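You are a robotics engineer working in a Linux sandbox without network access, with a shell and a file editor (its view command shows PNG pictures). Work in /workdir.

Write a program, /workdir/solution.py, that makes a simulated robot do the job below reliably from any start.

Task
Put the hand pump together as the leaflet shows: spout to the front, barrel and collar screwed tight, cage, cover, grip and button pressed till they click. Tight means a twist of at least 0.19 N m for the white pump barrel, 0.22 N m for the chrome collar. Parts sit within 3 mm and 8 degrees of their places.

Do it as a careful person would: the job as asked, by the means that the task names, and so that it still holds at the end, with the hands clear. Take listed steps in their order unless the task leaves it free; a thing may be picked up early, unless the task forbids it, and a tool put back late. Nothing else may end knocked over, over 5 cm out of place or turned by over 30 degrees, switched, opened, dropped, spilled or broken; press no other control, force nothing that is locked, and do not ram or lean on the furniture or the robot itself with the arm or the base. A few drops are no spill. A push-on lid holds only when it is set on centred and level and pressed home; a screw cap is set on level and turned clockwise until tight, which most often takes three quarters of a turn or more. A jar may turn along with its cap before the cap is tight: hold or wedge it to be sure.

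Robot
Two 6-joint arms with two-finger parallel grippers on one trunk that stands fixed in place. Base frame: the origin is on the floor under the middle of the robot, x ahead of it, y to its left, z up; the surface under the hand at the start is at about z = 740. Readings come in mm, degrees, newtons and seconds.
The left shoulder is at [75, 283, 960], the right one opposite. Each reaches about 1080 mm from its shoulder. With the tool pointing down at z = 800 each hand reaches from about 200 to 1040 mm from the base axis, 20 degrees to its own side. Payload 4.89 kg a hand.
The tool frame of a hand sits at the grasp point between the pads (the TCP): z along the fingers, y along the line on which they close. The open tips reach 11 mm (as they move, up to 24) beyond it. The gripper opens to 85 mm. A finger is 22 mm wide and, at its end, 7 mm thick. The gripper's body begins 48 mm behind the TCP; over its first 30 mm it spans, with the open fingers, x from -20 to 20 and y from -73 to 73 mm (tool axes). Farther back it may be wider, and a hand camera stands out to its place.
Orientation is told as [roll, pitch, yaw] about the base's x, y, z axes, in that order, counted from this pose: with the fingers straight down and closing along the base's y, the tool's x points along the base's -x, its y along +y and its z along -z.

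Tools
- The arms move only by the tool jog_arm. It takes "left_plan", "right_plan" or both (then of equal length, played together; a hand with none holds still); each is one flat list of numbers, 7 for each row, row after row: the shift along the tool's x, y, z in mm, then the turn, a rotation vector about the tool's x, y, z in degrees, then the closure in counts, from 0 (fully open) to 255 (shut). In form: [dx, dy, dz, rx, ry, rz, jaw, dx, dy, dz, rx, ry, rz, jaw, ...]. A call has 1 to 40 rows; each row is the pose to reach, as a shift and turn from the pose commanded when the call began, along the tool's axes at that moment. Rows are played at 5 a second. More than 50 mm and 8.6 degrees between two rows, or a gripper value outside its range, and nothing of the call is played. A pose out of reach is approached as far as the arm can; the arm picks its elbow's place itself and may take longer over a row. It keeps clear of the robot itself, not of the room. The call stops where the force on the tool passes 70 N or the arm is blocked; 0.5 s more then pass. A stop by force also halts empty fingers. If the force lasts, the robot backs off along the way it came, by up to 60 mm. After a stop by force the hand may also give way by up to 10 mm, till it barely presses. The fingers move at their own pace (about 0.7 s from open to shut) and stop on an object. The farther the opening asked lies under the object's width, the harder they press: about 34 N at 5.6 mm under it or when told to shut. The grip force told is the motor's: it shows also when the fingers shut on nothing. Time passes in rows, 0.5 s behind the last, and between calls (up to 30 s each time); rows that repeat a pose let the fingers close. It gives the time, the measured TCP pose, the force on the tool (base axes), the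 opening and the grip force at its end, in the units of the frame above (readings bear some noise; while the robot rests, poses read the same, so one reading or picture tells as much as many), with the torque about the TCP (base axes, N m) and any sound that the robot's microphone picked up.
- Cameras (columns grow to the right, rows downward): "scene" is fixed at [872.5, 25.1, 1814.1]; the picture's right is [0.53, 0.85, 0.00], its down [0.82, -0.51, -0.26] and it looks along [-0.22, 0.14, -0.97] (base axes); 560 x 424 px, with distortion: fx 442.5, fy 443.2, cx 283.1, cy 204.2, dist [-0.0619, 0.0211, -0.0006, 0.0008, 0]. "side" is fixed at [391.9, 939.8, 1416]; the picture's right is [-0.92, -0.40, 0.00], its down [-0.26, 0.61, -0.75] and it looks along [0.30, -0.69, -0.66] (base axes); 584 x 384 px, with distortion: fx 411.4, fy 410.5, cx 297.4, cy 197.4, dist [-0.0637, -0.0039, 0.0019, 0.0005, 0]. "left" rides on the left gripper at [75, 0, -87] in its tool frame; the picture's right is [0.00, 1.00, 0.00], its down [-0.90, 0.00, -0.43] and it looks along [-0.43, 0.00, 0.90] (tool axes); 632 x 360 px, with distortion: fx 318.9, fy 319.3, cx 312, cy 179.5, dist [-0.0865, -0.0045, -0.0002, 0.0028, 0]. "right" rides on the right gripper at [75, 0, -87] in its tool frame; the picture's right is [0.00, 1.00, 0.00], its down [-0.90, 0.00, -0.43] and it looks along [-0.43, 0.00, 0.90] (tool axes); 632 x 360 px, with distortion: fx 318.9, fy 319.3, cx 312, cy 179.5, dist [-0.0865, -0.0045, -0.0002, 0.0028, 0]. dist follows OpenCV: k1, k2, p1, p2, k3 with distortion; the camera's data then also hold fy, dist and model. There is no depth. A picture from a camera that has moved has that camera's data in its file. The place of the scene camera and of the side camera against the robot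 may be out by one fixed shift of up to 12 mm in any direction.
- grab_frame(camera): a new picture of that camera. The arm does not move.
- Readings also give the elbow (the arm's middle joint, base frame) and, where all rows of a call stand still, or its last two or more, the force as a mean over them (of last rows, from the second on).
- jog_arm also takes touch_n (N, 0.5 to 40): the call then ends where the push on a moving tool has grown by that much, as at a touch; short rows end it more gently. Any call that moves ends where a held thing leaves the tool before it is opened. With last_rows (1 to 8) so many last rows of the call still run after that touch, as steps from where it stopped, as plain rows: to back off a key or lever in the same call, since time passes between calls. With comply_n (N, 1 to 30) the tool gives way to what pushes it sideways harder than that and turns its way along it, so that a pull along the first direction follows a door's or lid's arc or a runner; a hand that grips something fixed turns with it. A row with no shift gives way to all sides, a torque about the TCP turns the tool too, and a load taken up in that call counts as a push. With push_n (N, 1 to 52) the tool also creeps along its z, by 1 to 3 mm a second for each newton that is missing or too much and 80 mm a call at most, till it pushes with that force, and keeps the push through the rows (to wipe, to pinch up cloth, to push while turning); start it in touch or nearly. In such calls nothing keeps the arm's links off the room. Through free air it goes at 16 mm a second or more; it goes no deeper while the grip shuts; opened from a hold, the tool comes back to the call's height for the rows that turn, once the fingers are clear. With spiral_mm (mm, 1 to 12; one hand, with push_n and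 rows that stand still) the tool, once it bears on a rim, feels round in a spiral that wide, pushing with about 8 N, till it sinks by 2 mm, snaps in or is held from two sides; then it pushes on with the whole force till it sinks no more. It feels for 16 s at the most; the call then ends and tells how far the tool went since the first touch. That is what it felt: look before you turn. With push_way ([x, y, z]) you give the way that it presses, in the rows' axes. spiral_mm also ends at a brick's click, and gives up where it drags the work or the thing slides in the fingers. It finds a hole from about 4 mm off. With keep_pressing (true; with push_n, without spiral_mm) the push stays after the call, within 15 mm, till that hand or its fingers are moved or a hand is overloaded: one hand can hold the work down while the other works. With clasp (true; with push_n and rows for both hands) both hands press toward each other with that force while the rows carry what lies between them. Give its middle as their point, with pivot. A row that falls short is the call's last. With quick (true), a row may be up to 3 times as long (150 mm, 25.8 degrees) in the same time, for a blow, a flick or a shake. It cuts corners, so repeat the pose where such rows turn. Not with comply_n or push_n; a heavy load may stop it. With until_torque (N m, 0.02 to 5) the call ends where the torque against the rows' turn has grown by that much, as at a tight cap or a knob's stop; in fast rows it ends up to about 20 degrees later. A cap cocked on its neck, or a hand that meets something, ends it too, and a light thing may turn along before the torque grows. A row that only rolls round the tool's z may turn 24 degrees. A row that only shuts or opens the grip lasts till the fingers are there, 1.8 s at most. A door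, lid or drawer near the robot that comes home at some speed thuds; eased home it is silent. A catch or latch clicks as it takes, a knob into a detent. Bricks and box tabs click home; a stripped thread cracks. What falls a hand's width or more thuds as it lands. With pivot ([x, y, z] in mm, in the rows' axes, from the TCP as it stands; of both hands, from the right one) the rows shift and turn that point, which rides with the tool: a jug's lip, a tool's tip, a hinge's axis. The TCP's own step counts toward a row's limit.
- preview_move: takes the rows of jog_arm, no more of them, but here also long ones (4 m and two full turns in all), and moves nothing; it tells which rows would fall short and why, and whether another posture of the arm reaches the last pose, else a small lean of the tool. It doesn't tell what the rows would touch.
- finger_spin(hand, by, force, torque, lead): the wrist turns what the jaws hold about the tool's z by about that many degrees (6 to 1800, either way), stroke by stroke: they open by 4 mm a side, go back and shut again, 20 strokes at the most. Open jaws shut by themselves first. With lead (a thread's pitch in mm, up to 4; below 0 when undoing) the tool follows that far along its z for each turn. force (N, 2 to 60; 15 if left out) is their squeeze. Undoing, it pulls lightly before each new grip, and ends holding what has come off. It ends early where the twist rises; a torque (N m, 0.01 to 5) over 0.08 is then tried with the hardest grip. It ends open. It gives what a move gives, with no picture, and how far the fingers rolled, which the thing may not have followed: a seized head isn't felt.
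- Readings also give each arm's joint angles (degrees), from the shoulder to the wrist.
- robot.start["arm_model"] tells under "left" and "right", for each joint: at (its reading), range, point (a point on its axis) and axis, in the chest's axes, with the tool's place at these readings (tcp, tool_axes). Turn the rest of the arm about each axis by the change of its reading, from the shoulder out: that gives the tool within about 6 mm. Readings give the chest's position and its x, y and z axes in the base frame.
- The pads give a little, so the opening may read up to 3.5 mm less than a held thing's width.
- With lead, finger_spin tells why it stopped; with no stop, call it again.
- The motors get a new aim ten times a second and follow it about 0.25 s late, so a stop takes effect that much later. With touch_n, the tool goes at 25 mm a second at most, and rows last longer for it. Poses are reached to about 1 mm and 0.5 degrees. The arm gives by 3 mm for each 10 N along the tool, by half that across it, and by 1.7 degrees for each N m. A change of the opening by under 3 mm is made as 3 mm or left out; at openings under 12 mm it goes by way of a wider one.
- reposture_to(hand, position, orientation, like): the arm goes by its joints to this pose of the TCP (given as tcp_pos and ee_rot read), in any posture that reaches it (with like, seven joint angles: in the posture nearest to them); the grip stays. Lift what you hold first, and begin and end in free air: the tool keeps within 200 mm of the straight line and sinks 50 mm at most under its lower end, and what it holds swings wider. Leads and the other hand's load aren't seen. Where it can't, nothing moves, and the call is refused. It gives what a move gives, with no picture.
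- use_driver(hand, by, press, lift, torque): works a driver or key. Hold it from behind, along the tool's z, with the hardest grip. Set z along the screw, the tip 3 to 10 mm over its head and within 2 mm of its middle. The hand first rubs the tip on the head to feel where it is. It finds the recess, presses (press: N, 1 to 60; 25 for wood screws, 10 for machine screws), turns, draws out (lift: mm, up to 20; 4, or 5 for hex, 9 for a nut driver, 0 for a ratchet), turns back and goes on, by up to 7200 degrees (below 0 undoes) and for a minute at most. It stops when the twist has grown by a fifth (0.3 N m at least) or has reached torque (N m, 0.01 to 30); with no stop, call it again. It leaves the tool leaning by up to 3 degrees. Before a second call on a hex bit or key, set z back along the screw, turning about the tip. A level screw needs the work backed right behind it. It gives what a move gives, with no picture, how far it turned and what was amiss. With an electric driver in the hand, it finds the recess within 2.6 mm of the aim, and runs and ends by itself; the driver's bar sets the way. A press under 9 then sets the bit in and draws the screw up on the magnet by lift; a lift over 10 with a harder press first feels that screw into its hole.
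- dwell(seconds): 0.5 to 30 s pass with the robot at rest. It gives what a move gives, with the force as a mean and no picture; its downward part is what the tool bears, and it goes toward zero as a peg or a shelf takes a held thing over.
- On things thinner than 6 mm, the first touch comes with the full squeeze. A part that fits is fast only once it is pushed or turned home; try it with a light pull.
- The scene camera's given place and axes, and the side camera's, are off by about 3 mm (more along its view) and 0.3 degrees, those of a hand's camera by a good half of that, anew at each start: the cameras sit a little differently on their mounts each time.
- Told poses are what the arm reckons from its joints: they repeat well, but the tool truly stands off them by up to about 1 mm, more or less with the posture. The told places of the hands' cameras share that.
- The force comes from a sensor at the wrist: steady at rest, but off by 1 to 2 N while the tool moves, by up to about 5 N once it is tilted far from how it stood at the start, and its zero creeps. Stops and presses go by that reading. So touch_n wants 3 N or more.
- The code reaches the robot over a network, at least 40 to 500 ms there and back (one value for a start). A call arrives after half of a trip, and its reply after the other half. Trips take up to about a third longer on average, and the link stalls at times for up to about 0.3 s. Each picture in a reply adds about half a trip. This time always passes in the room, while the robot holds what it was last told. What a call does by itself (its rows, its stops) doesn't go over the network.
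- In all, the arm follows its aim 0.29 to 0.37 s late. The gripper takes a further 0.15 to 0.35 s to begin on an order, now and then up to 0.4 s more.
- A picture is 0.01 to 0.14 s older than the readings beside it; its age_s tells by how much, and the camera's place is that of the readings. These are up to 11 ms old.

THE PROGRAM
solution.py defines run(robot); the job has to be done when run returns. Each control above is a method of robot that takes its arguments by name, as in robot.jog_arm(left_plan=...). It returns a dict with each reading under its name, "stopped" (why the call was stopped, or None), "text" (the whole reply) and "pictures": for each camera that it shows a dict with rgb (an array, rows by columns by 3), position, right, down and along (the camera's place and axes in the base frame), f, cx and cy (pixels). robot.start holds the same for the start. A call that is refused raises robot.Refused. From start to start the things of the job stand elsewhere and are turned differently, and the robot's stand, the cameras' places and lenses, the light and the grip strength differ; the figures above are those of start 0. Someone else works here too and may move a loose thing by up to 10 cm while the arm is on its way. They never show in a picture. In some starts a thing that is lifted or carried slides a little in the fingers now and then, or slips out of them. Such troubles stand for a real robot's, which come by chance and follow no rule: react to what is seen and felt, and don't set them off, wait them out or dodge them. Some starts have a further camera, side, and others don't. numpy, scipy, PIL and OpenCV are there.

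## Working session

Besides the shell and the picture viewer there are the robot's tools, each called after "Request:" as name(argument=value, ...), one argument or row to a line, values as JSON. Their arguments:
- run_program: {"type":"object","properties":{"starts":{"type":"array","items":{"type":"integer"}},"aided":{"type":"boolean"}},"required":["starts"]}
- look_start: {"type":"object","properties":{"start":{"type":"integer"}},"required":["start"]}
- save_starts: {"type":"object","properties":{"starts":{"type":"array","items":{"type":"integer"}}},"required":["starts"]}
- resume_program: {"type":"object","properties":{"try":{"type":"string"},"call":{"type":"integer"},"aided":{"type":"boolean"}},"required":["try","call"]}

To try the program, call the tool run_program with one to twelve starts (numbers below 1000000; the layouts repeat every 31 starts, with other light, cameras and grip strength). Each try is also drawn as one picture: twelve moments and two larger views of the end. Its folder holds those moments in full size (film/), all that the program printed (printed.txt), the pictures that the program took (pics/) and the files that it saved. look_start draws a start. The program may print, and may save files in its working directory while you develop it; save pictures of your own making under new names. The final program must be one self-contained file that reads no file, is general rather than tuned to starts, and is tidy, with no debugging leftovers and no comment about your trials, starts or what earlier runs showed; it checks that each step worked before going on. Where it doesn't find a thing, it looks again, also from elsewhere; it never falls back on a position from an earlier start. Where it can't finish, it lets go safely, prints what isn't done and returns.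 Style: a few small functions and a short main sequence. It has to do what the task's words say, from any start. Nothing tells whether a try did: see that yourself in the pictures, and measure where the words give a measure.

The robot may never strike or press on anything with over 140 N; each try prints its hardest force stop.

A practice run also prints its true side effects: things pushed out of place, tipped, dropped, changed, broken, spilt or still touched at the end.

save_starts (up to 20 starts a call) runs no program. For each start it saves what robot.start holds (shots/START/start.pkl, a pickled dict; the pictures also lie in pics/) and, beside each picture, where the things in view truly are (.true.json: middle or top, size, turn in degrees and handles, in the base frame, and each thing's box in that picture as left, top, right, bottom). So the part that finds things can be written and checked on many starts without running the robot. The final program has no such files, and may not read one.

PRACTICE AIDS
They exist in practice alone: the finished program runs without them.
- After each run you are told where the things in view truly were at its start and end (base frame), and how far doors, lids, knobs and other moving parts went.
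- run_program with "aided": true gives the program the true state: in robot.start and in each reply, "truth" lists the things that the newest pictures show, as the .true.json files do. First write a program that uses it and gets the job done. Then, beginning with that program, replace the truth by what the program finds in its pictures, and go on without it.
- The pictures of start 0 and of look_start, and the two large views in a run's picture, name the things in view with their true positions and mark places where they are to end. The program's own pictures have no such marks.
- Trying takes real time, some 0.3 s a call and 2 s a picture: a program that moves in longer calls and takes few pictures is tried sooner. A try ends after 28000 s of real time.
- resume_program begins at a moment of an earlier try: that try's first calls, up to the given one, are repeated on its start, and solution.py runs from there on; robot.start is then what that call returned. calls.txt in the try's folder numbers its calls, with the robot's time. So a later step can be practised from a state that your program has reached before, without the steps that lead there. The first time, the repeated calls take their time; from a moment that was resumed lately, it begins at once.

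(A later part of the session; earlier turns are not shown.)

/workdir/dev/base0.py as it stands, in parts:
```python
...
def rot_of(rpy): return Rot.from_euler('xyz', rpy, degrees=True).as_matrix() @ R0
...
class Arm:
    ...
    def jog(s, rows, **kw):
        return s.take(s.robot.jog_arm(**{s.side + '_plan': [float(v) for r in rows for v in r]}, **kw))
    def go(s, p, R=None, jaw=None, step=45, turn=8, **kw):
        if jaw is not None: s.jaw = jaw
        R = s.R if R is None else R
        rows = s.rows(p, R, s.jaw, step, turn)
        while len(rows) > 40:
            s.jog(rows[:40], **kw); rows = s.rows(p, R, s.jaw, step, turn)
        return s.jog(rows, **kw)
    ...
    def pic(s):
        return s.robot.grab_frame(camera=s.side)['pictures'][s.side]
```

```bash
cd /workdir; cat > dev/viz.py <<'E'
import numpy as np, cv2, pickle
from PIL import Image
def project(c, P):
    P = np.atleast_2d(np.asarray(P, float)) - c['position']
    z = P @ c['along']; x = P @ c['right'] / z; y = P @ c['down'] / z
    k1, k2, p1, p2, k3 = c['dist']; r2 = x * x + y * y; s = 1 + k1 * r2 + k2 * r2 ** 2 + k3 * r2 ** 3
    xd = x * s + 2 * p1 * x * y + p2 * (r2 + 2 * x * x); yd = y * s + p1 * (r2 + 2 * y * y) + 2 * p2 * x * y
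    return np.c_[xd * c['f'] + c['cx'], yd * c['fy'] + c['cy']]
def virt(c, target, half, px=400):
    """virtual pinhole view, upright, centred on target; half = half width in mm at the target"""
    target = np.asarray(target, float)
    a = target - c['position']; d = np.linalg.norm(a); a /= d
    r = np.cross(a, [0, 0, 1.]); r /= np.linalg.norm(r); dn = np.cross(a, r)
    u = (np.arange(px) - px / 2 + .5) / (px / 2) * half
    U, V = np.meshgrid(u, u)
    P = target + U[..., None] * r + V[..., None] * dn
    uv = project(c, P.reshape(-1, 3)).reshape(px, px, 2).astype(np.float32)
    return cv2.remap(c['rgb'], uv[..., 0], uv[..., 1], cv2.INTER_CUBIC)
def sheet(ims, cols, path):
    h, w = ims[0].shape[:2]; rows = (len(ims) + cols - 1) // cols
    W = np.zeros((rows * h, cols * w, 3), np.uint8)
    for i, im in enumerate(ims): W[i // cols * h:(i // cols + 1) * h, i % cols * w:(i % cols + 1) * w] = im
    Image.fromarray(W).save(path)
def loadpic(path):
    import json
    c = json.load(open(path.replace('.png', '.json')))
    for k in ('position', 'right', 'down', 'along', 'dist'): c[k] = np.array(c[k], float)
    c['rgb'] = np.array(Image.open(path).convert('RGB'))
    return c
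E
python3 - <<'E'
import sys; sys.path.insert(0,'dev')
from viz import *
T,out=pickle.load(open('runs/004_start0/parts.pkl','rb'))
T['base']={'centre':[772,240,775],'size':[120,90,60]}
ims=[]
for (n,k),c in out.items():
    ims.append(virt(c,T[n]['centre'],max(T[n]['size'])*0.55+8,320))
sheet(ims,6,'pics/parts.png')
E
```

```text
(no output)
```

View /workdir/pics/parts.png

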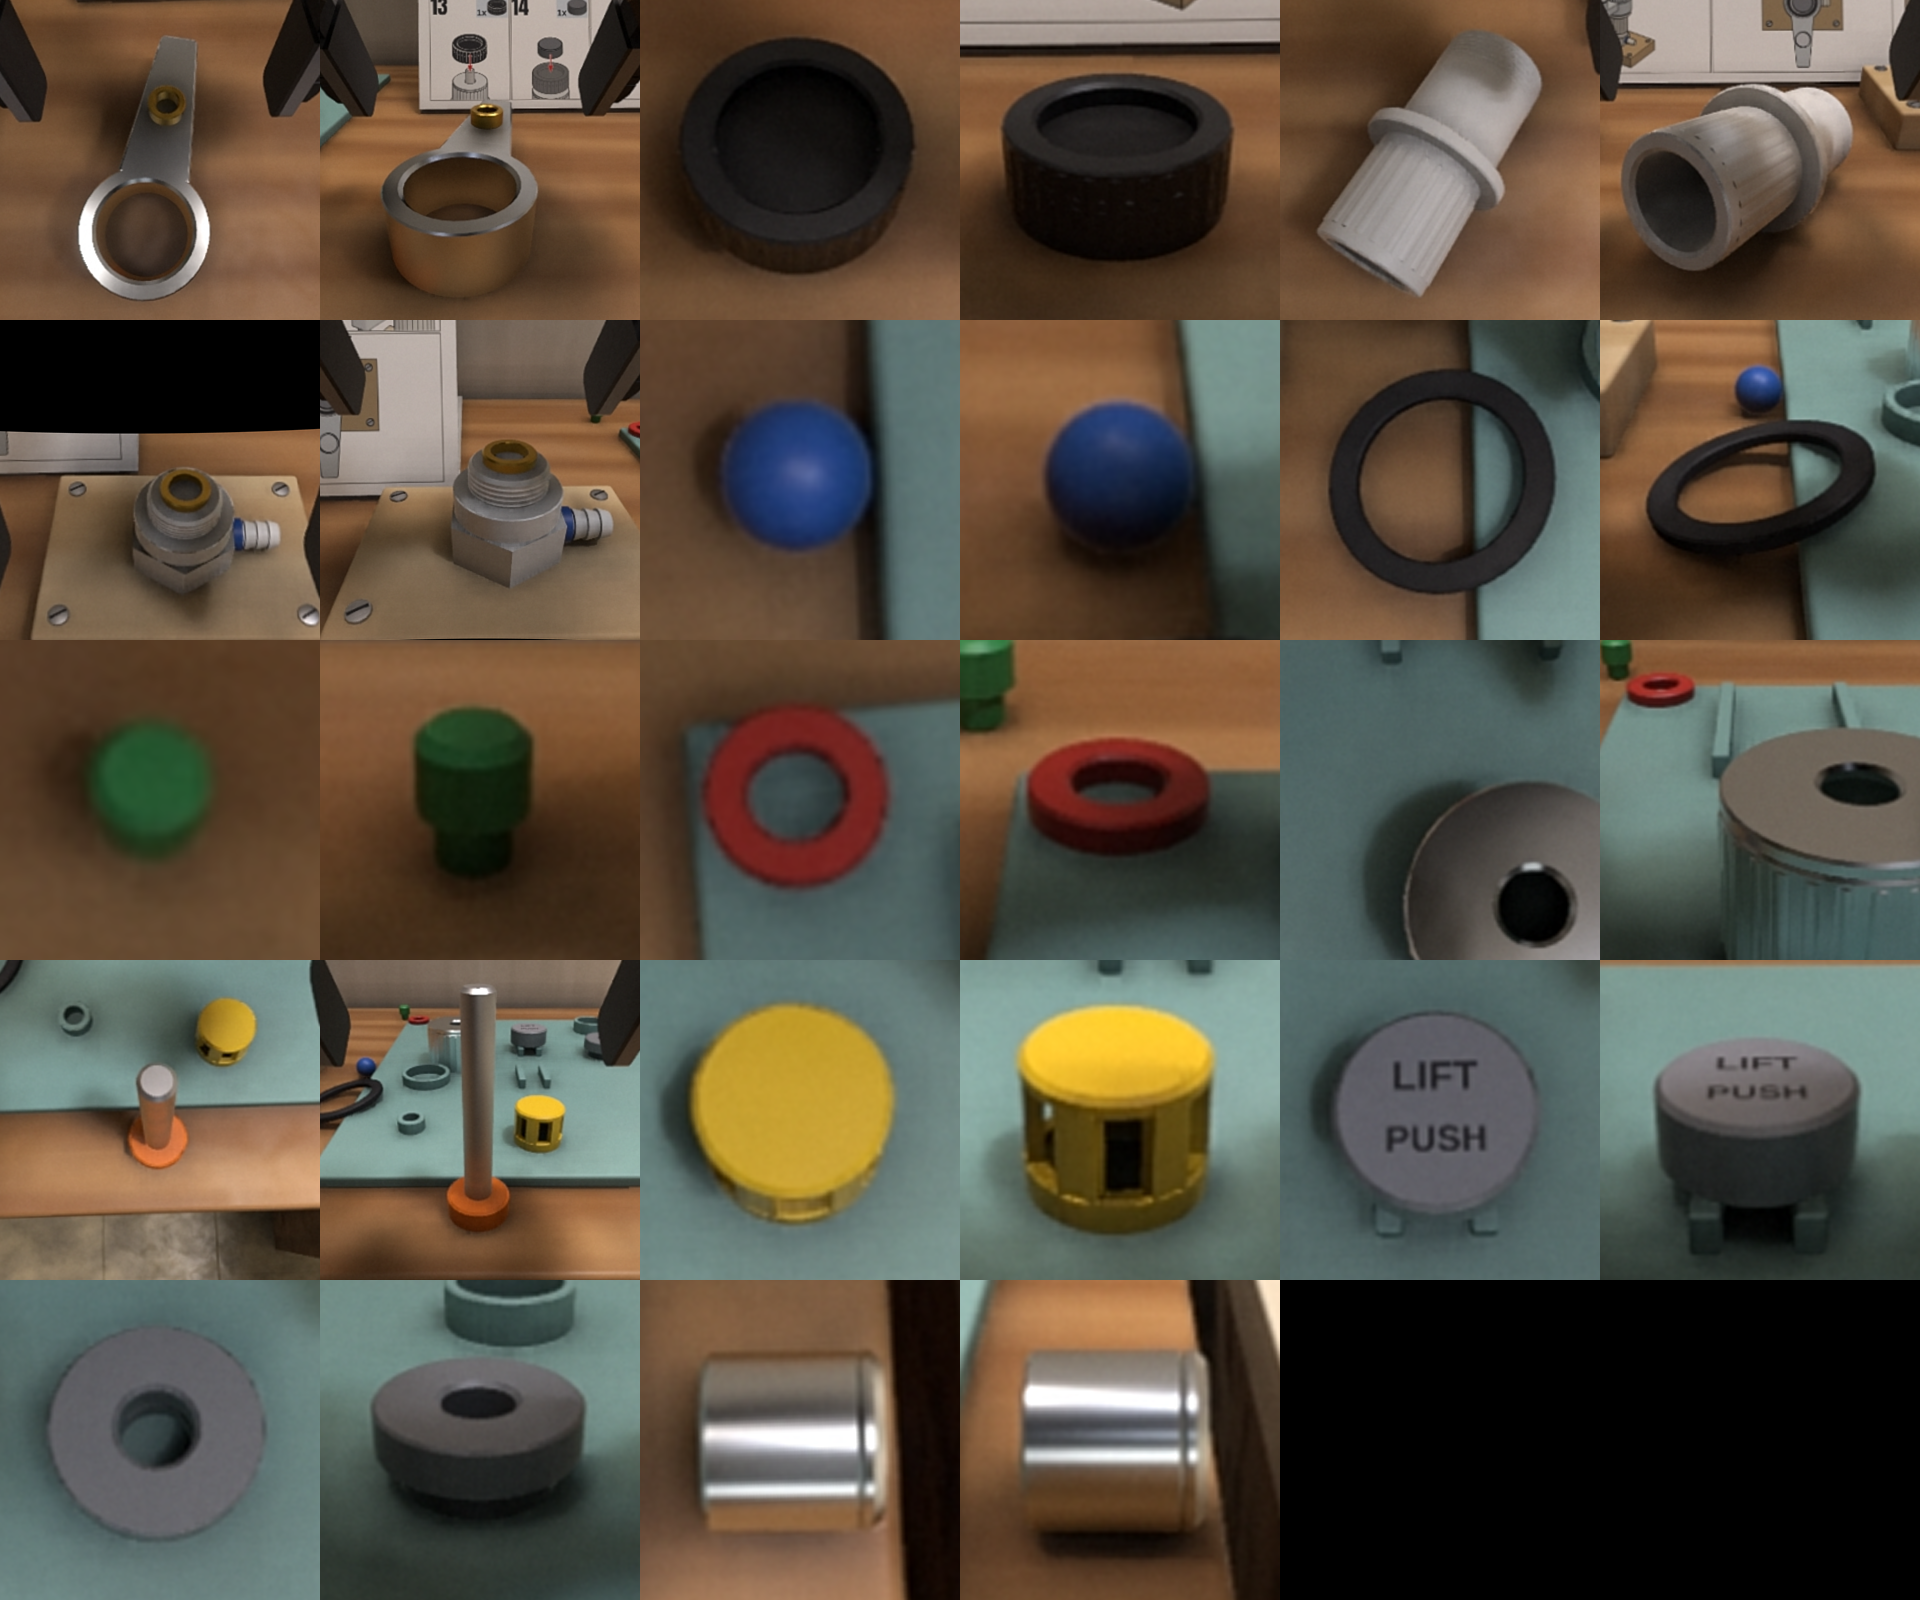

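```bash
cd /workdir; cat > dev/truth.py <<'E'
import json,glob
def truth(s):
    T={}
    for f in glob.glob(f'/workdir/shots/{s}/pics/*.true.json'):
        for t in json.load(open(f))['things']: T[t['name']]=t
    return T
E
python3 - <<'E'
import sys; sys.path.insert(0,'dev')
from truth import *
import numpy as np
TT=[truth(s) for s in range(31)]
names=sorted({n for T in TT for n in T})
for n in names:
    L=[(s,T[n]) for s,T in enumerate(TT) if n in T]
    C=np.array([t['centre'] for s,t in L])
    print(n,len(L),'x',C[:,0].min(),C[:,0].max(),'y',C[:,1].min(),C[:,1].max(),'z',sorted(set(C[:,2])), set(tuple(t['size']) for s,t in L))
    if 'ball' not in n or 'cage' in n: print('    tilts',[(s,t['tilt']) for s,t in L if t['tilt']])
print([T['small draining board']['yaw'] for T in TT if 'small draining board' in T])
print([T['hand pump leaflet']['centre'][:2]+[T['hand pump leaflet']['yaw']] for T in TT if 'hand pump leaflet' in T])
# nearest-neighbour gaps
for s,T in enumerate(TT):
    P=[(n,np.array(t['centre'][:2]),max(t['size'][:2])/2 if 'spout' not in n else 28) for n,t in T.items() if 'leaflet' not in n and 'board' not in n]
    g=sorted((np.linalg.norm(a[1]-b[1])-a[2]-b[2],a[0].split()[-1],b[0].split()[-1]) for i,a in enumerate(P) for b in P[:i])
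    print(s,[(round(x),a,b) for x,a,b in g[:3]])
E
```

```text
black gasket 31 x 603.0 986.0 y -191.0 324.0 z [np.float64(742.0), np.float64(746.0), np.float64(747.0), np.float64(748.0), np.float64(749.0), np.float64(750.0), np.float64(754.0), np.float64(758.0)] {(56.0, 56.0, 4.0)}
    tilts [(0, 13), (2, 9), (6, 13), (11, 12), (12, 9), (18, 14), (26, 10), (29, 10)]
black ribbed grip 31 x 593.0 756.0 y 180.0 520.0 z [np.float64(750.0)] {(47.0, 47.0, 20.0)}
    tilts []
blue valve ball 31 x 562.0 1018.0 y -264.0 410.0 z [np.float64(748.0), np.float64(756.0)] {(16.0, 16.0, 16.0)}
chrome collar 31 x 738.0 895.0 y -105.0 120.0 z [np.float64(765.0)] {(48.0, 48.0, 34.0)}
    tilts []
chrome spout 31 x 642.0 792.0 y 364.0 640.0 z [np.float64(758.0)] {(56.0, 125.0, 36.0)}
    tilts []
chrome valve cover 31 x 671.0 826.0 y -233.0 -15.0 z [np.float64(751.0), np.float64(752.0), np.float64(755.0), np.float64(759.0)] {(24.0, 24.0, 23.0)}
    tilts [(0, 89), (9, 89), (13, 89), (14, 21), (20, 90)]
green outlet valve 31 x 573.0 1007.0 y -274.0 216.0 z [np.float64(749.0), np.float64(757.0)] {(13.0, 13.0, 18.0)}
    tilts [(8, 180)]
grey grip button 31 x 731.0 894.0 y -166.0 42.0 z [np.float64(755.0), np.float64(760.0), np.float64(761.0), np.float64(763.0)] {(32.0, 32.0, 14.0)}
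    tilts [(4, 25), (23, 28), (24, 26), (26, 22), (29, 28)]
grey guide bush 31 x 605.0 1003.0 y -302.0 257.0 z [np.float64(748.0), np.float64(753.0), np.float64(756.0)] {(37.0, 37.0, 16.0)}
    tilts [(20, 27), (27, 22), (28, 23)]
hand pump leaflet 15 x 878.0 947.0 y 288.0 527.0 z [np.float64(873.0)] {(420.0, 193.0, 265.0)}
    tilts []
orange plunger 31 x 562.0 1046.0 y -253.0 268.0 z [np.float64(750.0), np.float64(789.0), np.float64(797.0)] {(27.0, 27.0, 98.0)}
    tilts [(9, 95)]
red rod seal 31 x 624.0 1007.0 y -252.0 262.0 z [np.float64(742.0), np.float64(747.0), np.float64(748.0), np.float64(750.0)] {(25.0, 25.0, 5.0)}
    tilts [(1, 21), (12, 23), (17, 20), (19, 25), (29, 22)]
small draining board 25 x 714.0 860.0 y -163.0 45.0 z [np.float64(750.0)] {(250.0, 300.0, 20.0)}
    tilts []
white hose elbow 2 x 689.0 739.0 y 599.0 749.0 z [np.float64(769.0)] {(43.0, 22.0, 40.0)}
    tilts []
white pump barrel 31 x 647.0 824.0 y 169.0 481.0 z [np.float64(767.0), np.float64(785.0)] {(54.0, 54.0, 90.0)}
    tilts [(0, 99), (4, 99), (5, 99), (6, 99), (8, 99), (10, 99), (11, 99), (14, 99), (15, 99), (16, 99), (17, 99), (21, 99), (25, 99), (26, 99), (27, 99), (29, 99)]
yellow ball cage 31 x 600.0 769.0 y -181.0 45.0 z [np.float64(759.0)] {(26.0, 26.0, 22.0)}
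    tilts []
[-90.0, -87.0, -94.0, -88.0, -90.0, -90.0, -90.0, -91.0, -89.0, -90.0, -92.0, -88.0, -96.0, -92.0, -92.0, -90.0, -90.0, -90.0, -90.0, -90.0, -92.0, -89.0, -90.0, -90.0, -93.0]
[[893.0, 464.0, -89.0], [947.0, 467.0, -90.0], [878.0, 330.0, -86.0], [889.0, 489.0, -91.0], [929.0, 370.0, -89.0], [938.0, 370.0, -90.0], [888.0, 420.0, -90.0], [942.0, 288.0, -88.0], [887.0, 521.0, -88.0], [892.0, 479.0, -90.0], [889.0, 527.0, -92.0], [938.0, 428.0, -87.0], [890.0, 325.0, -89.0], [938.0, 370.0, -90.0], [938.0, 523.0, -87.0]]
0 [(24, 'gasket', 'ball'), (31, 'seal', 'valve'), (32, 'cage', 'plunger')]
1 [(41, 'button', 'collar'), (49, 'cover', 'cage'), (61, 'cover', 'seal')]
2 [(26, 'bush', 'plunger'), (40, 'button', 'collar'), (45, 'cover', 'cage')]
3 [(19, 'button', 'valve'), (40, 'button', 'collar'), (42, 'grip', 'barrel')]
4 [(24, 'button', 'collar'), (26, 'collar', 'gasket'), (51, 'plunger', 'gasket')]
5 [(39, 'button', 'cover'), (47, 'cage', 'ball'), (48, 'plunger', 'ball')]
6 [(19, 'button', 'seal'), (38, 'grip', 'spout'), (40, 'button', 'collar')]
7 [(20, 'button', 'collar'), (43, 'grip', 'spout'), (52, 'cover', 'cage')]
8 [(30, 'seal', 'valve'), (40, 'button', 'collar'), (41, 'grip', 'barrel')]
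9 [(22, 'button', 'seal'), (36, 'button', 'collar'), (36, 'cover', 'valve')]
10 [(26, 'button', 'plunger'), (40, 'button', 'cover'), (44, 'grip', 'barrel')]
11 [(34, 'cage', 'valve'), (40, 'button', 'collar'), (40, 'plunger', 'gasket')]
12 [(23, 'collar', 'seal'), (25, 'cage', 'valve'), (39, 'grip', 'barrel')]
13 [(38, 'grip', 'barrel'), (41, 'button', 'collar'), (64, 'seal', 'ball')]
14 [(24, 'button', 'bush'), (30, 'cover', 'gasket'), (40, 'button', 'collar')]
15 [(42, 'button', 'cover'), (43, 'cover', 'valve'), (44, 'bush', 'gasket')]
16 [(30, 'cage', 'plunger'), (31, 'cover', 'plunger'), (35, 'button', 'collar')]
17 [(40, 'button', 'collar'), (44, 'grip', 'barrel'), (61, 'plunger', 'gasket')]
18 [(22, 'gasket', 'ball'), (26, 'button', 'collar'), (46, 'cover', 'cage')]
19 [(39, 'collar', 'ball'), (40, 'button', 'bush'), (40, 'bush', 'plunger')]
20 [(40, 'button', 'collar'), (48, 'cover', 'plunger'), (48, 'cage', 'valve')]
21 [(30, 'button', 'collar'), (30, 'seal', 'gasket'), (48, 'plunger', 'gasket')]
22 [(40, 'button', 'collar'), (41, 'grip', 'spout'), (46, 'barrel', 'gasket')]
23 [(43, 'cover', 'seal'), (48, 'grip', 'ball'), (49, 'button', 'collar')]
24 [(41, 'button', 'cover'), (57, 'button', 'collar'), (57, 'barrel', 'seal')]
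25 [(2, 'seal', 'gasket'), (38, 'cover', 'valve'), (40, 'button', 'collar')]
26 [(29, 'collar', 'seal'), (42, 'cover', 'bush'), (46, 'plunger', 'ball')]
27 [(21, 'bush', 'gasket'), (40, 'button', 'collar'), (50, 'cage', 'gasket')]
28 [(31, 'cover', 'valve'), (40, 'button', 'collar'), (46, 'button', 'valve')]
29 [(26, 'button', 'collar'), (48, 'button', 'plunger'), (50, 'collar', 'plunger')]
30 [(30, 'bush', 'valve'), (36, 'bush', 'ball'), (40, 'button', 'collar')]
```

```bash
cd /workdir
cat dev/base0.py > solution.py; cat >> solution.py <<'E'
import time
def run(robot):
    L = Arm(robot, 'left'); Rr = Arm(robot, 'right')
    Rr.go([500,-450,1100])
    out = []
    seat = np.array([770, 228, 797.])
    def fine(p, R, n=3):
        for i in range(n):
            L.go(p, R)
            print('   err', np.round(L.p - p, 1), np.round(Rot.from_matrix(L.R @ R.T).as_rotvec(degrees=True), 2), L.r['t'])
    for yaw, pitch, dist in [(0,0,150),(60,0,150),(120,0,150),(-60,0,150),(-120,0,150),(0,25,175),(0,-45,135),(40,-45,135)]:
        R = rot_of([0, pitch, yaw])
        p = seat - R @ (np.array([75, 0, -87.]) + np.array([-0.4303, 0, 0.9027]) * dist)
        L.go([p[0], p[1], 880], R)
        print(yaw, pitch, p.round(1))
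        fine(p, R, 4 if len(out) < 3 else 1)
        out.append((L.pic(), L.p, L.R))
        L.go([p[0], p[1], 880], R)
    pickle.dump(out, open('base.pkl', 'wb'))
    R = rot_of([0,0,0])
    L.go([640, 230, 880], R)
    fo = []
    for j in (0, 50, 100, 150, 200, 220, 230, 255):
        L.go([640, 230, 775], R, jaw=j)
        r = L.jog([[0,0,0,0,0,0,j]])
        w = r['left_grip_width']
        r = L.go([640, 230, 740], R, step=4, touch_n=4)
        print(j, w, r['left_grip_width'], r['stopped'], L.p, r['left_contact_force'], r['t'])
        L.go([640, 230, 800], R)
        fo.append((L.pic(), L.p, L.R, w))
    print(r['text'])
    pickle.dump(fo, open('fingers.pkl', 'wb'))
E
```

```text
(no output)
```

Request:
run_program(
  starts=[0],
)

```text
start 0: the program ran to its end; ended at 109 s after 83 calls; force stops 0; side effects: none; picture: runs/005_start0/film.png
truly, at the start (base frame, mm): blue valve ball middle [738.0, 129.0, 748.0], turned 131.0 degrees; black gasket middle [678.0, 129.0, 748.0], turned -75.0 degrees; chrome spout middle [685.0, 623.0, 758.0], turned 79.0 degrees; green outlet valve middle [925.0, 129.0, 749.0], turned 128.0 degrees; orange plunger middle [578.0, 36.0, 789.0], turned -95.0 degrees; grey guide bush middle [766.0, -77.0, 756.0], turned -173.0 degrees; red rod seal middle [881.0, 105.0, 750.0], turned 71.0 degrees; yellow ball cage middle [626.0, 3.0, 759.0], turned 95.0 degrees; white pump barrel middle [647.0, 361.0, 767.0], turned -32.0 degrees; chrome valve cover middle [691.0, -155.0, 752.0], turned -5.0 degrees; chrome collar middle [774.0, 70.0, 765.0], turned -90.0 degrees; black ribbed grip middle [712.0, 475.0, 750.0], turned 137.0 degrees; grey grip button middle [779.0, -10.0, 763.0], turned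 -90.0 degrees; hand pump leaflet middle [893.0, 464.0, 873.0], turned -89.0 degrees; small draining board middle [744.0, -5.0, 750.0], turned -90.0 degrees
truly, at the end (base frame, mm): blue valve ball middle [738.0, 129.0, 748.0], turned 131.0 degrees; black gasket middle [678.0, 129.0, 748.0], turned -75.0 degrees; chrome spout middle [685.0, 623.0, 758.0], turned 79.0 degrees; green outlet valve middle [925.0, 129.0, 749.0], turned 128.0 degrees; orange plunger middle [578.0, 36.0, 789.0], turned -95.0 degrees; grey guide bush middle [766.0, -77.0, 756.0], turned -173.0 degrees; red rod seal middle [881.0, 105.0, 750.0], turned 71.0 degrees; yellow ball cage middle [626.0, 3.0, 759.0], turned 95.0 degrees; white pump barrel middle [647.0, 361.0, 767.0], turned -32.0 degrees; chrome valve cover middle [691.0, -155.0, 752.0], turned -5.0 degrees; chrome collar middle [774.0, 70.0, 765.0], turned -90.0 degrees; black ribbed grip middle [712.0, 475.0, 750.0], turned 137.0 degrees; grey grip button middle [779.0, -10.0, 763.0], turned -90.0 degrees; small draining board middle [744.0, -5.0, 750.0], turned -90.0 degrees; hand pump leaflet middle [893.0, 464.0, 873.0], turned -89.0 degrees
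ne, as far along as the tool got [639.9 230.3 750.9] [0.6, -0.8, 1.3] 62.6
50 68.3 68.3 stopped in row 7 (left hand): the force on the tool changed by as much as was asked; the commanded pose now lies on the row's line, as far along as the tool got [640.1 229.8 756.6] [-0.1, -0.1, 0.9] 69.4
100 52.4 52.4 stopped in row 6 (left hand): the force on the tool changed by as much as was asked; the commanded pose now lies on the row's line, as far along as the tool got [640.5 230.2 760.4] [0.2, -0.6, 0.6] 75.8
150 35.1 35.1 stopped in row 5 (left hand): the force on the tool changed by as much as was asked; the commanded pose now lies on the row's line, as far along as the tool got [640.1 230.1 762.9] [0.4, -0.4, 0.5] 82.2
200 18.4 18.4 stopped in row 5 (left hand): the force on the tool changed by as much as was asked; the commanded pose now lies on the row's line, as far along as the tool got [639.9 230.  764.3] [-0.8, -0.5, 0.9] 88.4
220 11.1 11.1 stopped in row 5 (left hand): the force on the tool changed by as much as was asked; the commanded pose now lies on the row's line, as far along as the tool got [640.1 229.2 764.3] [0.6, -0.3, -0.4] 94.7
230 8.9 8.9 stopped in row 5 (left hand): the force on the tool changed by as much as was asked; the commanded pose now lies on the row's line, as far along as the tool got [640.3 229.4 764.3] [0.7, -0.5, 0.4] 101.1
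255 0.0 0.0 stopped in row 5 (left hand): the force on the tool changed by as much as was asked; the commanded pose now lies on the row's line, as far along as the tool got [639.6 229.9 763.9] [0.2, -0.7, 1.7] 107.3
t: 107.3
left_tcp_pos: [639.6, 229.9, 763.9]
left_ee_rot: [-0.2, -0.3, -0.1]
left_contact_force: [0.2, -0.7, 1.7]
left_ft_torque: [0.07, 0.09, 0.01]
left_grip_width: 0.0
left_grasp_force: 27.7
left_joint angles: [5.4, 35.1, 0.0, 105.4, 140.7, 89.8, 5.3]
left_elbow: [303.0, 390.0, 1308.1]
right_tcp_pos: [499.8, -450.1, 1099.9]
right_ee_rot: [0.0, 0.0, 0.0]
right_contact_force: [-0.4, -0.1, -0.1]
right_ft_torque: [0.02, -0.06, 0.01]
right_grip_width: 85.3
right_grasp_force: 0.1
right_joint angles: [-21.6, -9.5, 0.0, 105.0, 95.4, 90.0, -21.6]
right_elbow: [-2.8, -387.9, 1378.8]
left joints allow a turn about the tool's z of: [180.0, -170.0]
chest position: [-0.2, 0.1, 960.1]
chest axes: [[1.0, 0.0, 0.0], [0.0, 1.0, 0.0], [0.0, 0.0, 1.0]]
stopped in row 5 (left hand): the force on the tool changed by as much as was asked; the commanded pose now lies on the row's line, as far along as the tool got
```

```bash
cd /workdir; head -30 runs/005_start0/printed.txt | cut -c1-150;  python3 - <<'E'
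import sys; sys.path.insert(0,'dev')
from viz import *
out=pickle.load(open('runs/005_start0/base.pkl','rb'))
ims=[virt(c,[770,228,785],45,400) for c,p,R in out]
sheet(ims,4,'pics/a.png')
fo=pickle.load(open('runs/005_start0/fingers.pkl','rb'))
sheet([fo[i][0]['rgb'] for i in (0,2,4,7)],2,'pics/b.png')
for c,p,R in out: print((R.T@(c['position']-p)).round(2), (R.T@c['along']).round(4), (R.T@c['right']).round(4))
E
```

```text
0 0 [780.5 228.  845.4]
   err [0.  0.  0.1] [-0.2 -0.2 -0.1] 5.2
   err [ 0.   0.2 -0.3] [0.1 0.1 0.4] 6.3
   err [ 0.1  0.1 -0. ] [ 0.   0.1 -0.2] 7.4
   err [ 0.1  0.1 -0.1] [ 0.   0.1 -0.2] 8.6
60 0 [775.2 237.1 845.4]
   err [-0.3 -0.1 -0.2] [ 0.1   0.17 -0.2 ] 13.8
   err [-0.3  0.1 -0.2] [ 0.06  0.31 -0.2 ] 14.9
   err [ 0.4 -0.4 -0.3] [-0.19 -0.12  0.3 ] 16.0
   err [-0.3  0.   0.7] [-0.19 -0.12  0.3 ] 17.1
120 0 [764.8 237.1 845.4]
   err [-0.1 -0.8  0.4] [-0.29  0.3   0.1 ] 22.3
   err [0.3 0.1 0.2] [ 0.14 -0.04  0.1 ] 23.4
   err [-0.5  0.7 -0.7] [ 0.14 -0.04  0.1 ] 24.6
   err [ 0.  -0.9  0.5] [-0.11 -0.41 -0.4 ] 25.7
-60 0 [775.2 218.9 845.4]
   err [-7.1 14.1 34.5] [  -0.49   -0.27 -128.9 ] 30.7
-120 0 [764.8 218.9 845.4]
   err [ 3.6 16.7 34.3] [-9.50e-01  1.00e-02 -6.84e+01] 34.5
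0 25 [799.7 228.  861.5]
   err [-0.   0.1  0.1] [0.36 0.3  0.13] 42.5
0 -45 [757.3 228.  833.6]
   err [-0.2  0.3 -0.7] [ 0.   0.  -0.2] 48.2
40 -45 [760.3 219.8 833.6]
   err [ 0.2 -0.  -0.1] [-0.05 -0.05  0.03] 53.2
0 85.3 85.3 stopped in row 8 (left hand): the force on the tool changed by as much as was asked; the commanded pose now lies on the row's line, as far
50 68.3 68.3 stopped in row 7 (left hand): the force on the tool changed by as much as was asked; the commanded pose now lies on the row's line, as fa
100 52.4 52.4 stopped in row 6 (left hand): the force on the tool changed by as much as was asked; the commanded pose now lies on the row's line, as f
150 35.1 35.1 stopped in row 5 (left hand): the force on the tool changed by as much as was asked; the commanded pose now lies on the row's line, as f
200 18.4 18.4 stopped in row 5 (left hand): the force on the tool changed by as much as was asked; the commanded pose now lies on the row's line, as f
[ 74.46   1.34 -87.57] [-4.302e-01  3.000e-04  9.028e-01] [-1.1e-03  1.0e+00 -9.0e-04]
[ 73.99   0.17 -87.57] [-4.309e-01 -6.000e-04  9.024e-01] [-9.e-04  1.e+00  2.e-04]
[ 74.25  -0.98 -87.71] [-0.4306 -0.0013  0.9026] [-1.9e-03  1.0e+00  6.0e-04]
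[ 75.34  -1.11 -87.47] [-4.304e-01 -9.000e-04  9.026e-01] [-5.e-04  1.e+00  7.e-04]
[ 75.49  -0.92 -87.75] [-0.4302 -0.      0.9027] [-4.e-04  1.e+00 -2.e-04]
[ 74.38   1.17 -87.61] [-4.298e-01  5.000e-04  9.029e-01] [-0.001  1.    -0.001]
[ 74.39   0.9  -87.26] [-0.4291 -0.0014  0.9033] [-1.9e-03  1.0e+00  8.0e-04]
[ 74.45   0.45 -86.61] [-0.43   -0.0016  0.9028] [-0.0014  1.      0.001 ]
```

View /workdir/pics/a.png

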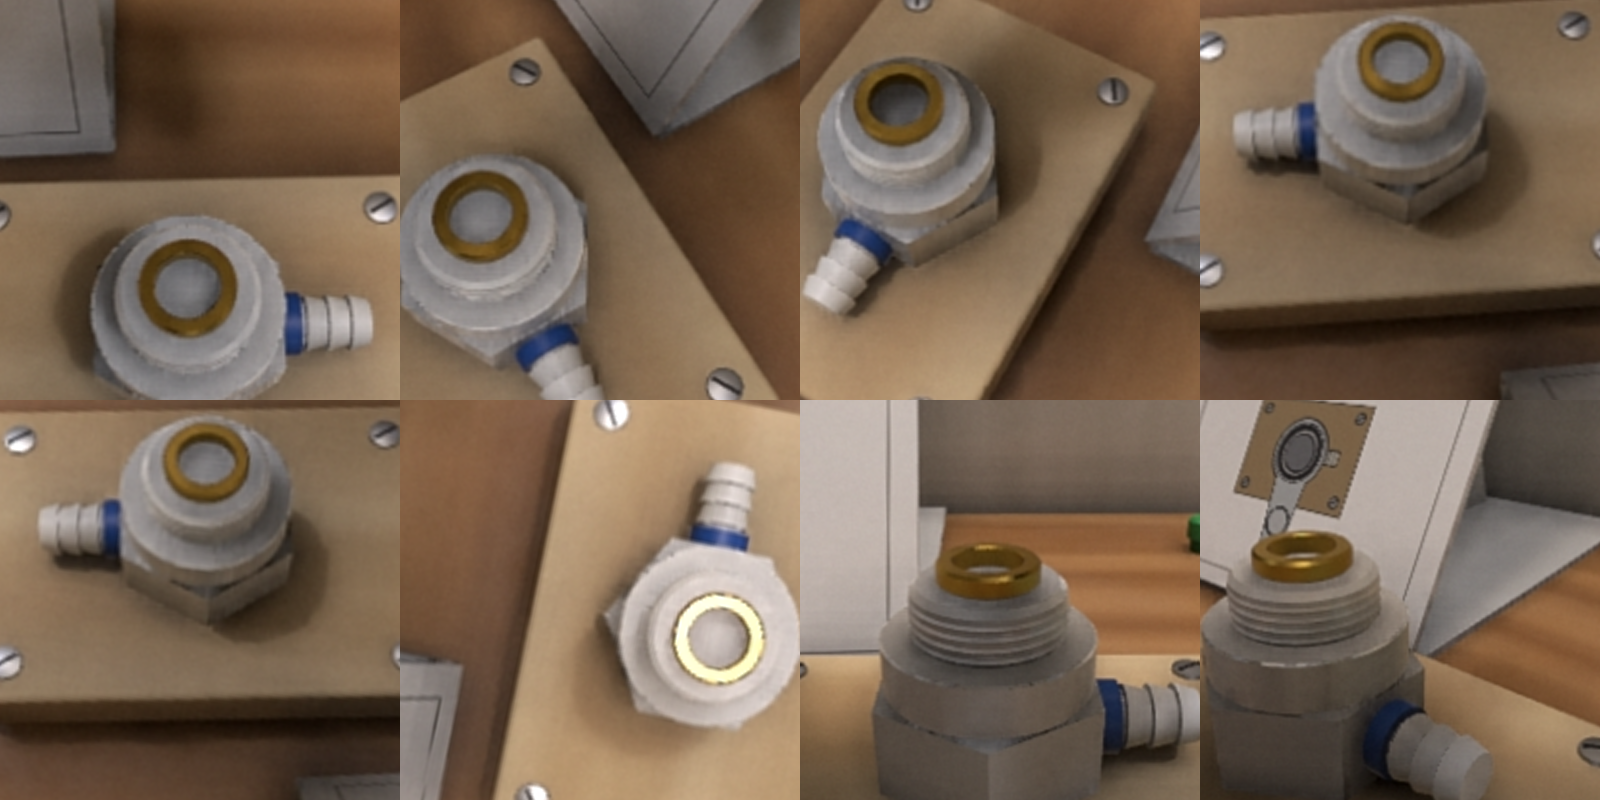

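View /workdir/pics/b.png

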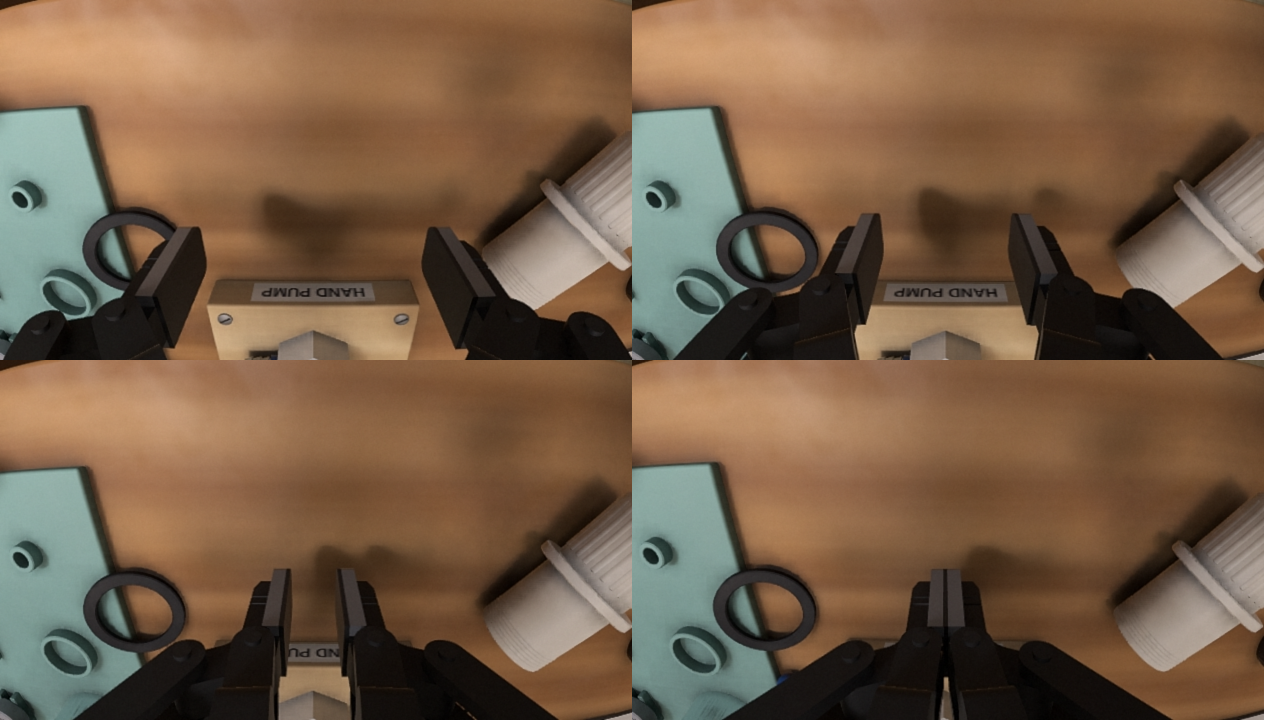

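```bash
cd /workdir
cat > dev/fit0.py <<'E'
import numpy as np, cv2
from scipy.ndimage import map_coordinates
from scipy.optimize import least_squares
from scipy.spatial.transform import Rotation as Rot
from viz import *
def prep(c):
    c['img'] = cv2.GaussianBlur(np.sqrt(c['rgb'].astype(np.float32) / 255 + .01), (0, 0), .7); return c
def sample(img, uv):
    return cv2.remap(img, uv[..., 0].astype(np.float32), uv[..., 1].astype(np.float32), cv2.INTER_CUBIC, borderMode=cv2.BORDER_REPLICATE)
def edges(c, P, Tn, reach):
    uv = project(c, P); t = project(c, P + .05 * Tn) - uv; t /= np.linalg.norm(t, axis=1)[:, None]
    n = np.c_[t[:, 1], -t[:, 0]]
    s = np.arange(-reach - .5, reach + .51, .25)
    prof = sample(c['img'], uv[:, None] + s[None, :, None] * n[:, None])
    g = np.linalg.norm(prof[:, 4:] - prof[:, :-4], axis=2); s = s[2:-2]
    k = np.argmax(g * np.exp(-.5 * (s / reach) ** 2), 1)
    w = g[np.arange(len(k)), k]
    return uv + s[k][:, None] * n, n, w
def circle(c, r, n=48, a0=0, a1=360):
    th = np.radians(np.linspace(a0, a1, n, endpoint=False))
    return c + r * np.c_[np.cos(th), np.sin(th), 0 * th], np.c_[-np.sin(th), np.cos(th), 0 * th]
E
python3 - <<'E'
import sys; sys.path.insert(0,'dev')
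from fit0 import *
out=pickle.load(open('runs/005_start0/base.pkl','rb'))
# rough triangulation from clicked seat centres
clicks=[(188,287),(80,216),(98,102),(200,62),(206,60),(320,238),(189,158),(102,148)]
A=np.zeros((3,3));b=np.zeros(3)
for (c,p,R),(u,v) in zip(out,clicks):
    t=np.array([770,228,785.]);a=t-c['position'];a/=np.linalg.norm(a);r=np.cross(a,[0,0,1.]);r/=np.linalg.norm(r);dn=np.cross(a,r)
    d=t+(u-200)/200*45*r+(v-200)/200*45*dn-c['position'];d/=np.linalg.norm(d)
    M=np.eye(3)-np.outer(d,d);A+=M;b+=M@c['position']
X=np.linalg.solve(A,b);print(X)
for c,p,R in out: prep(c)
for mode in ('told','tcp'):
    def cams(x):
        o=[]
        for c,p,R in out:
            c2=dict(c); Q=Rot.from_rotvec(R@x[3:6],degrees=True).as_matrix()
            c2['position']=(c['position'] if mode=='told' else p+R@[75,0,-87])+R@x[:3]
            for k in('right','down','along'): c2[k]=Q@c[k]
            o.append(c2)
        return o
    x=np.r_[np.zeros(6),X,9.5]
    for reach in (6,4,3,2,2):
        obs=[]
        for c in cams(x):
            P,Tn=circle(x[6:9],x[9]); d=c['position']-x[6:9]
            far=((P-x[6:9])@d<0)|(d[2]/np.linalg.norm(d)>.97)
            obs.append((far,*edges(c,P[far],Tn[far],reach)))
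        def res(x,sp=False):
            P,_=circle(x[6:9],x[9])
            rr=[((project(c,P[m])-q)*n).sum(1) for c,(m,q,n,w) in zip(cams(x),obs)]
            return rr if sp else np.concatenate(rr+[x[:3]/3,x[3:6]/.3])
        x=least_squares(res,x,loss='soft_l1',f_scale=.5).x
    print(mode,x.round(2),[ (r.mean().round(2),r.std().round(2)) for r in res(x,True)])
    cs=cams(x)
pickle.dump((cs,x),open('dev/cal0.pkl','wb'))
E
```

```text
[744.61452303 230.22632166 803.65825716]
told [-2.0000e-02  6.0000e-01  7.1000e-01  4.1000e-01 -1.0000e-02  2.0000e-02
  7.4469e+02  2.3043e+02  8.0366e+02  8.8700e+00] [(np.float64(0.26), np.float64(0.28)), (np.float64(-0.09), np.float64(0.36)), (np.float64(0.4), np.float64(0.64)), (np.float64(0.14), np.float64(0.21)), (np.float64(0.04), np.float64(0.35)), (np.float64(-0.29), np.float64(0.16)), (np.float64(-0.19), np.float64(0.89)), (np.float64(-0.21), np.float64(0.78))]
tcp [-1.7000e-01  5.5000e-01  5.2000e-01  3.3000e-01 -1.0000e-02  3.0000e-02
  7.4416e+02  2.2941e+02  8.0355e+02  8.9000e+00] [(np.float64(0.22), np.float64(0.2)), (np.float64(0.02), np.float64(0.26)), (np.float64(0.4), np.float64(0.68)), (np.float64(0.11), np.float64(0.22)), (np.float64(0.03), np.float64(0.35)), (np.float64(-0.36), np.float64(0.2)), (np.float64(-0.14), np.float64(0.67)), (np.float64(-0.01), np.float64(0.88))]
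```

```bash
cd /workdir; cat > dev/over.py <<'E'
from fit0 import *
def vproj(c, target, half, px, P):
    target = np.asarray(target, float)
    a = target - c['position']; d = np.linalg.norm(a); a /= d
    r = np.cross(a, [0, 0, 1.]); r /= np.linalg.norm(r); dn = np.cross(a, r)
    Q = P - c['position']; s = d / (Q @ a)
    return np.c_[(Q @ r) * s, (Q @ dn) * s] / half * px / 2 + px / 2 - .5
def overlay(c, target, half, px, pts, gain=1):
    im = virt(c, target, half, px)
    im = np.clip((im / 255.) ** gain * 255, 0, 255).astype(np.uint8)
    for P in pts:
        for u, v in vproj(c, target, half, px, P): cv2.circle(im, (int(u * 16), int(v * 16)), 16, (0, 255, 255), -1, cv2.LINE_AA, 4)
    return im
def backproj(c, target, half, px, u, v, z):
    target = np.asarray(target, float)
    a = target - c['position']; a /= np.linalg.norm(a)
    r = np.cross(a, [0, 0, 1.]); r /= np.linalg.norm(r); dn = np.cross(a, r)
    d = target + (u - px / 2) / (px / 2) * half * r + (v - px / 2) / (px / 2) * half * dn - c['position']
    return d / np.linalg.norm(d)
def corrected(c, x=np.array([0, .6, .7, .41, 0, 0])):
    c2 = dict(c); M = np.c_[c['right'], c['down'], c['along']]
    R = M @ np.array([[0, 1, 0], [-.9027, 0, -.4303], [-.4303, 0, .9027]])
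    Q = Rot.from_rotvec(R @ x[3:6], degrees=True).as_matrix()
    c2['position'] = c['position'] + R @ x[:3]
    for k in ('right', 'down', 'along'): c2[k] = Q @ c[k]
    return prep(c2)
def ring(c, a, r, z, n=36):
    a = np.asarray(a, float); a = a / np.linalg.norm(a)
    u = np.cross(a, [.3, .5, .81]); u /= np.linalg.norm(u); v = np.cross(a, u); th = np.linspace(0, 2 * np.pi, n, endpoint=False)
    return np.asarray(c) + z * a + r * (np.outer(np.cos(th), u) + np.outer(np.sin(th), v))
E
python3 - <<'E'
import sys; sys.path.insert(0,'dev')
from over import *
out=pickle.load(open('runs/005_start0/base.pkl','rb'))
T,po=pickle.load(open('runs/004_start0/parts.pkl','rb'))
up=[0,0,1]
ims=[]
B=[744.7,230.4,740]
pts=[ring(B,up,r,z) for r,z in [(8.9,63.6),(6,63.6),(13.5,60),(15,48),(20,48),(20,38)]]
for i in (0,6): ims.append(overlay(corrected(out[i][0]),[744.7,230.4,790],28,480,pts))
def show(n,rz,half,c=None,a=up,gain=1):
    t=T[n]; c0=np.array(t['centre'] if c is None else c,float); b=c0-np.array(a)*t['size'][2]/2
    for k in (0,1): ims.append(overlay(corrected(po[n,k]),c0,half,480,[ring(b,a,r,z) for r,z in rz],gain))
show('black ribbed grip',[(23,20),(16.5,20),(23,0),(16.5,14)],30,gain=.5)
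show('green outlet valve',[(6.5,16.5),(6.5,7),(4,0)],14)
show('grey guide bush',[(18.5,16),(7,16),(18.5,7),(14.5,0)],24,gain=.7)
show('orange plunger',[(6,98),(13.5,10),(13.5,0)],56)
show('black gasket',[(28,4),(21,4)],34,a=[0,-.225,.974])
sheet(ims,4,'pics/a.png')
E
```

```text
(no output)
```

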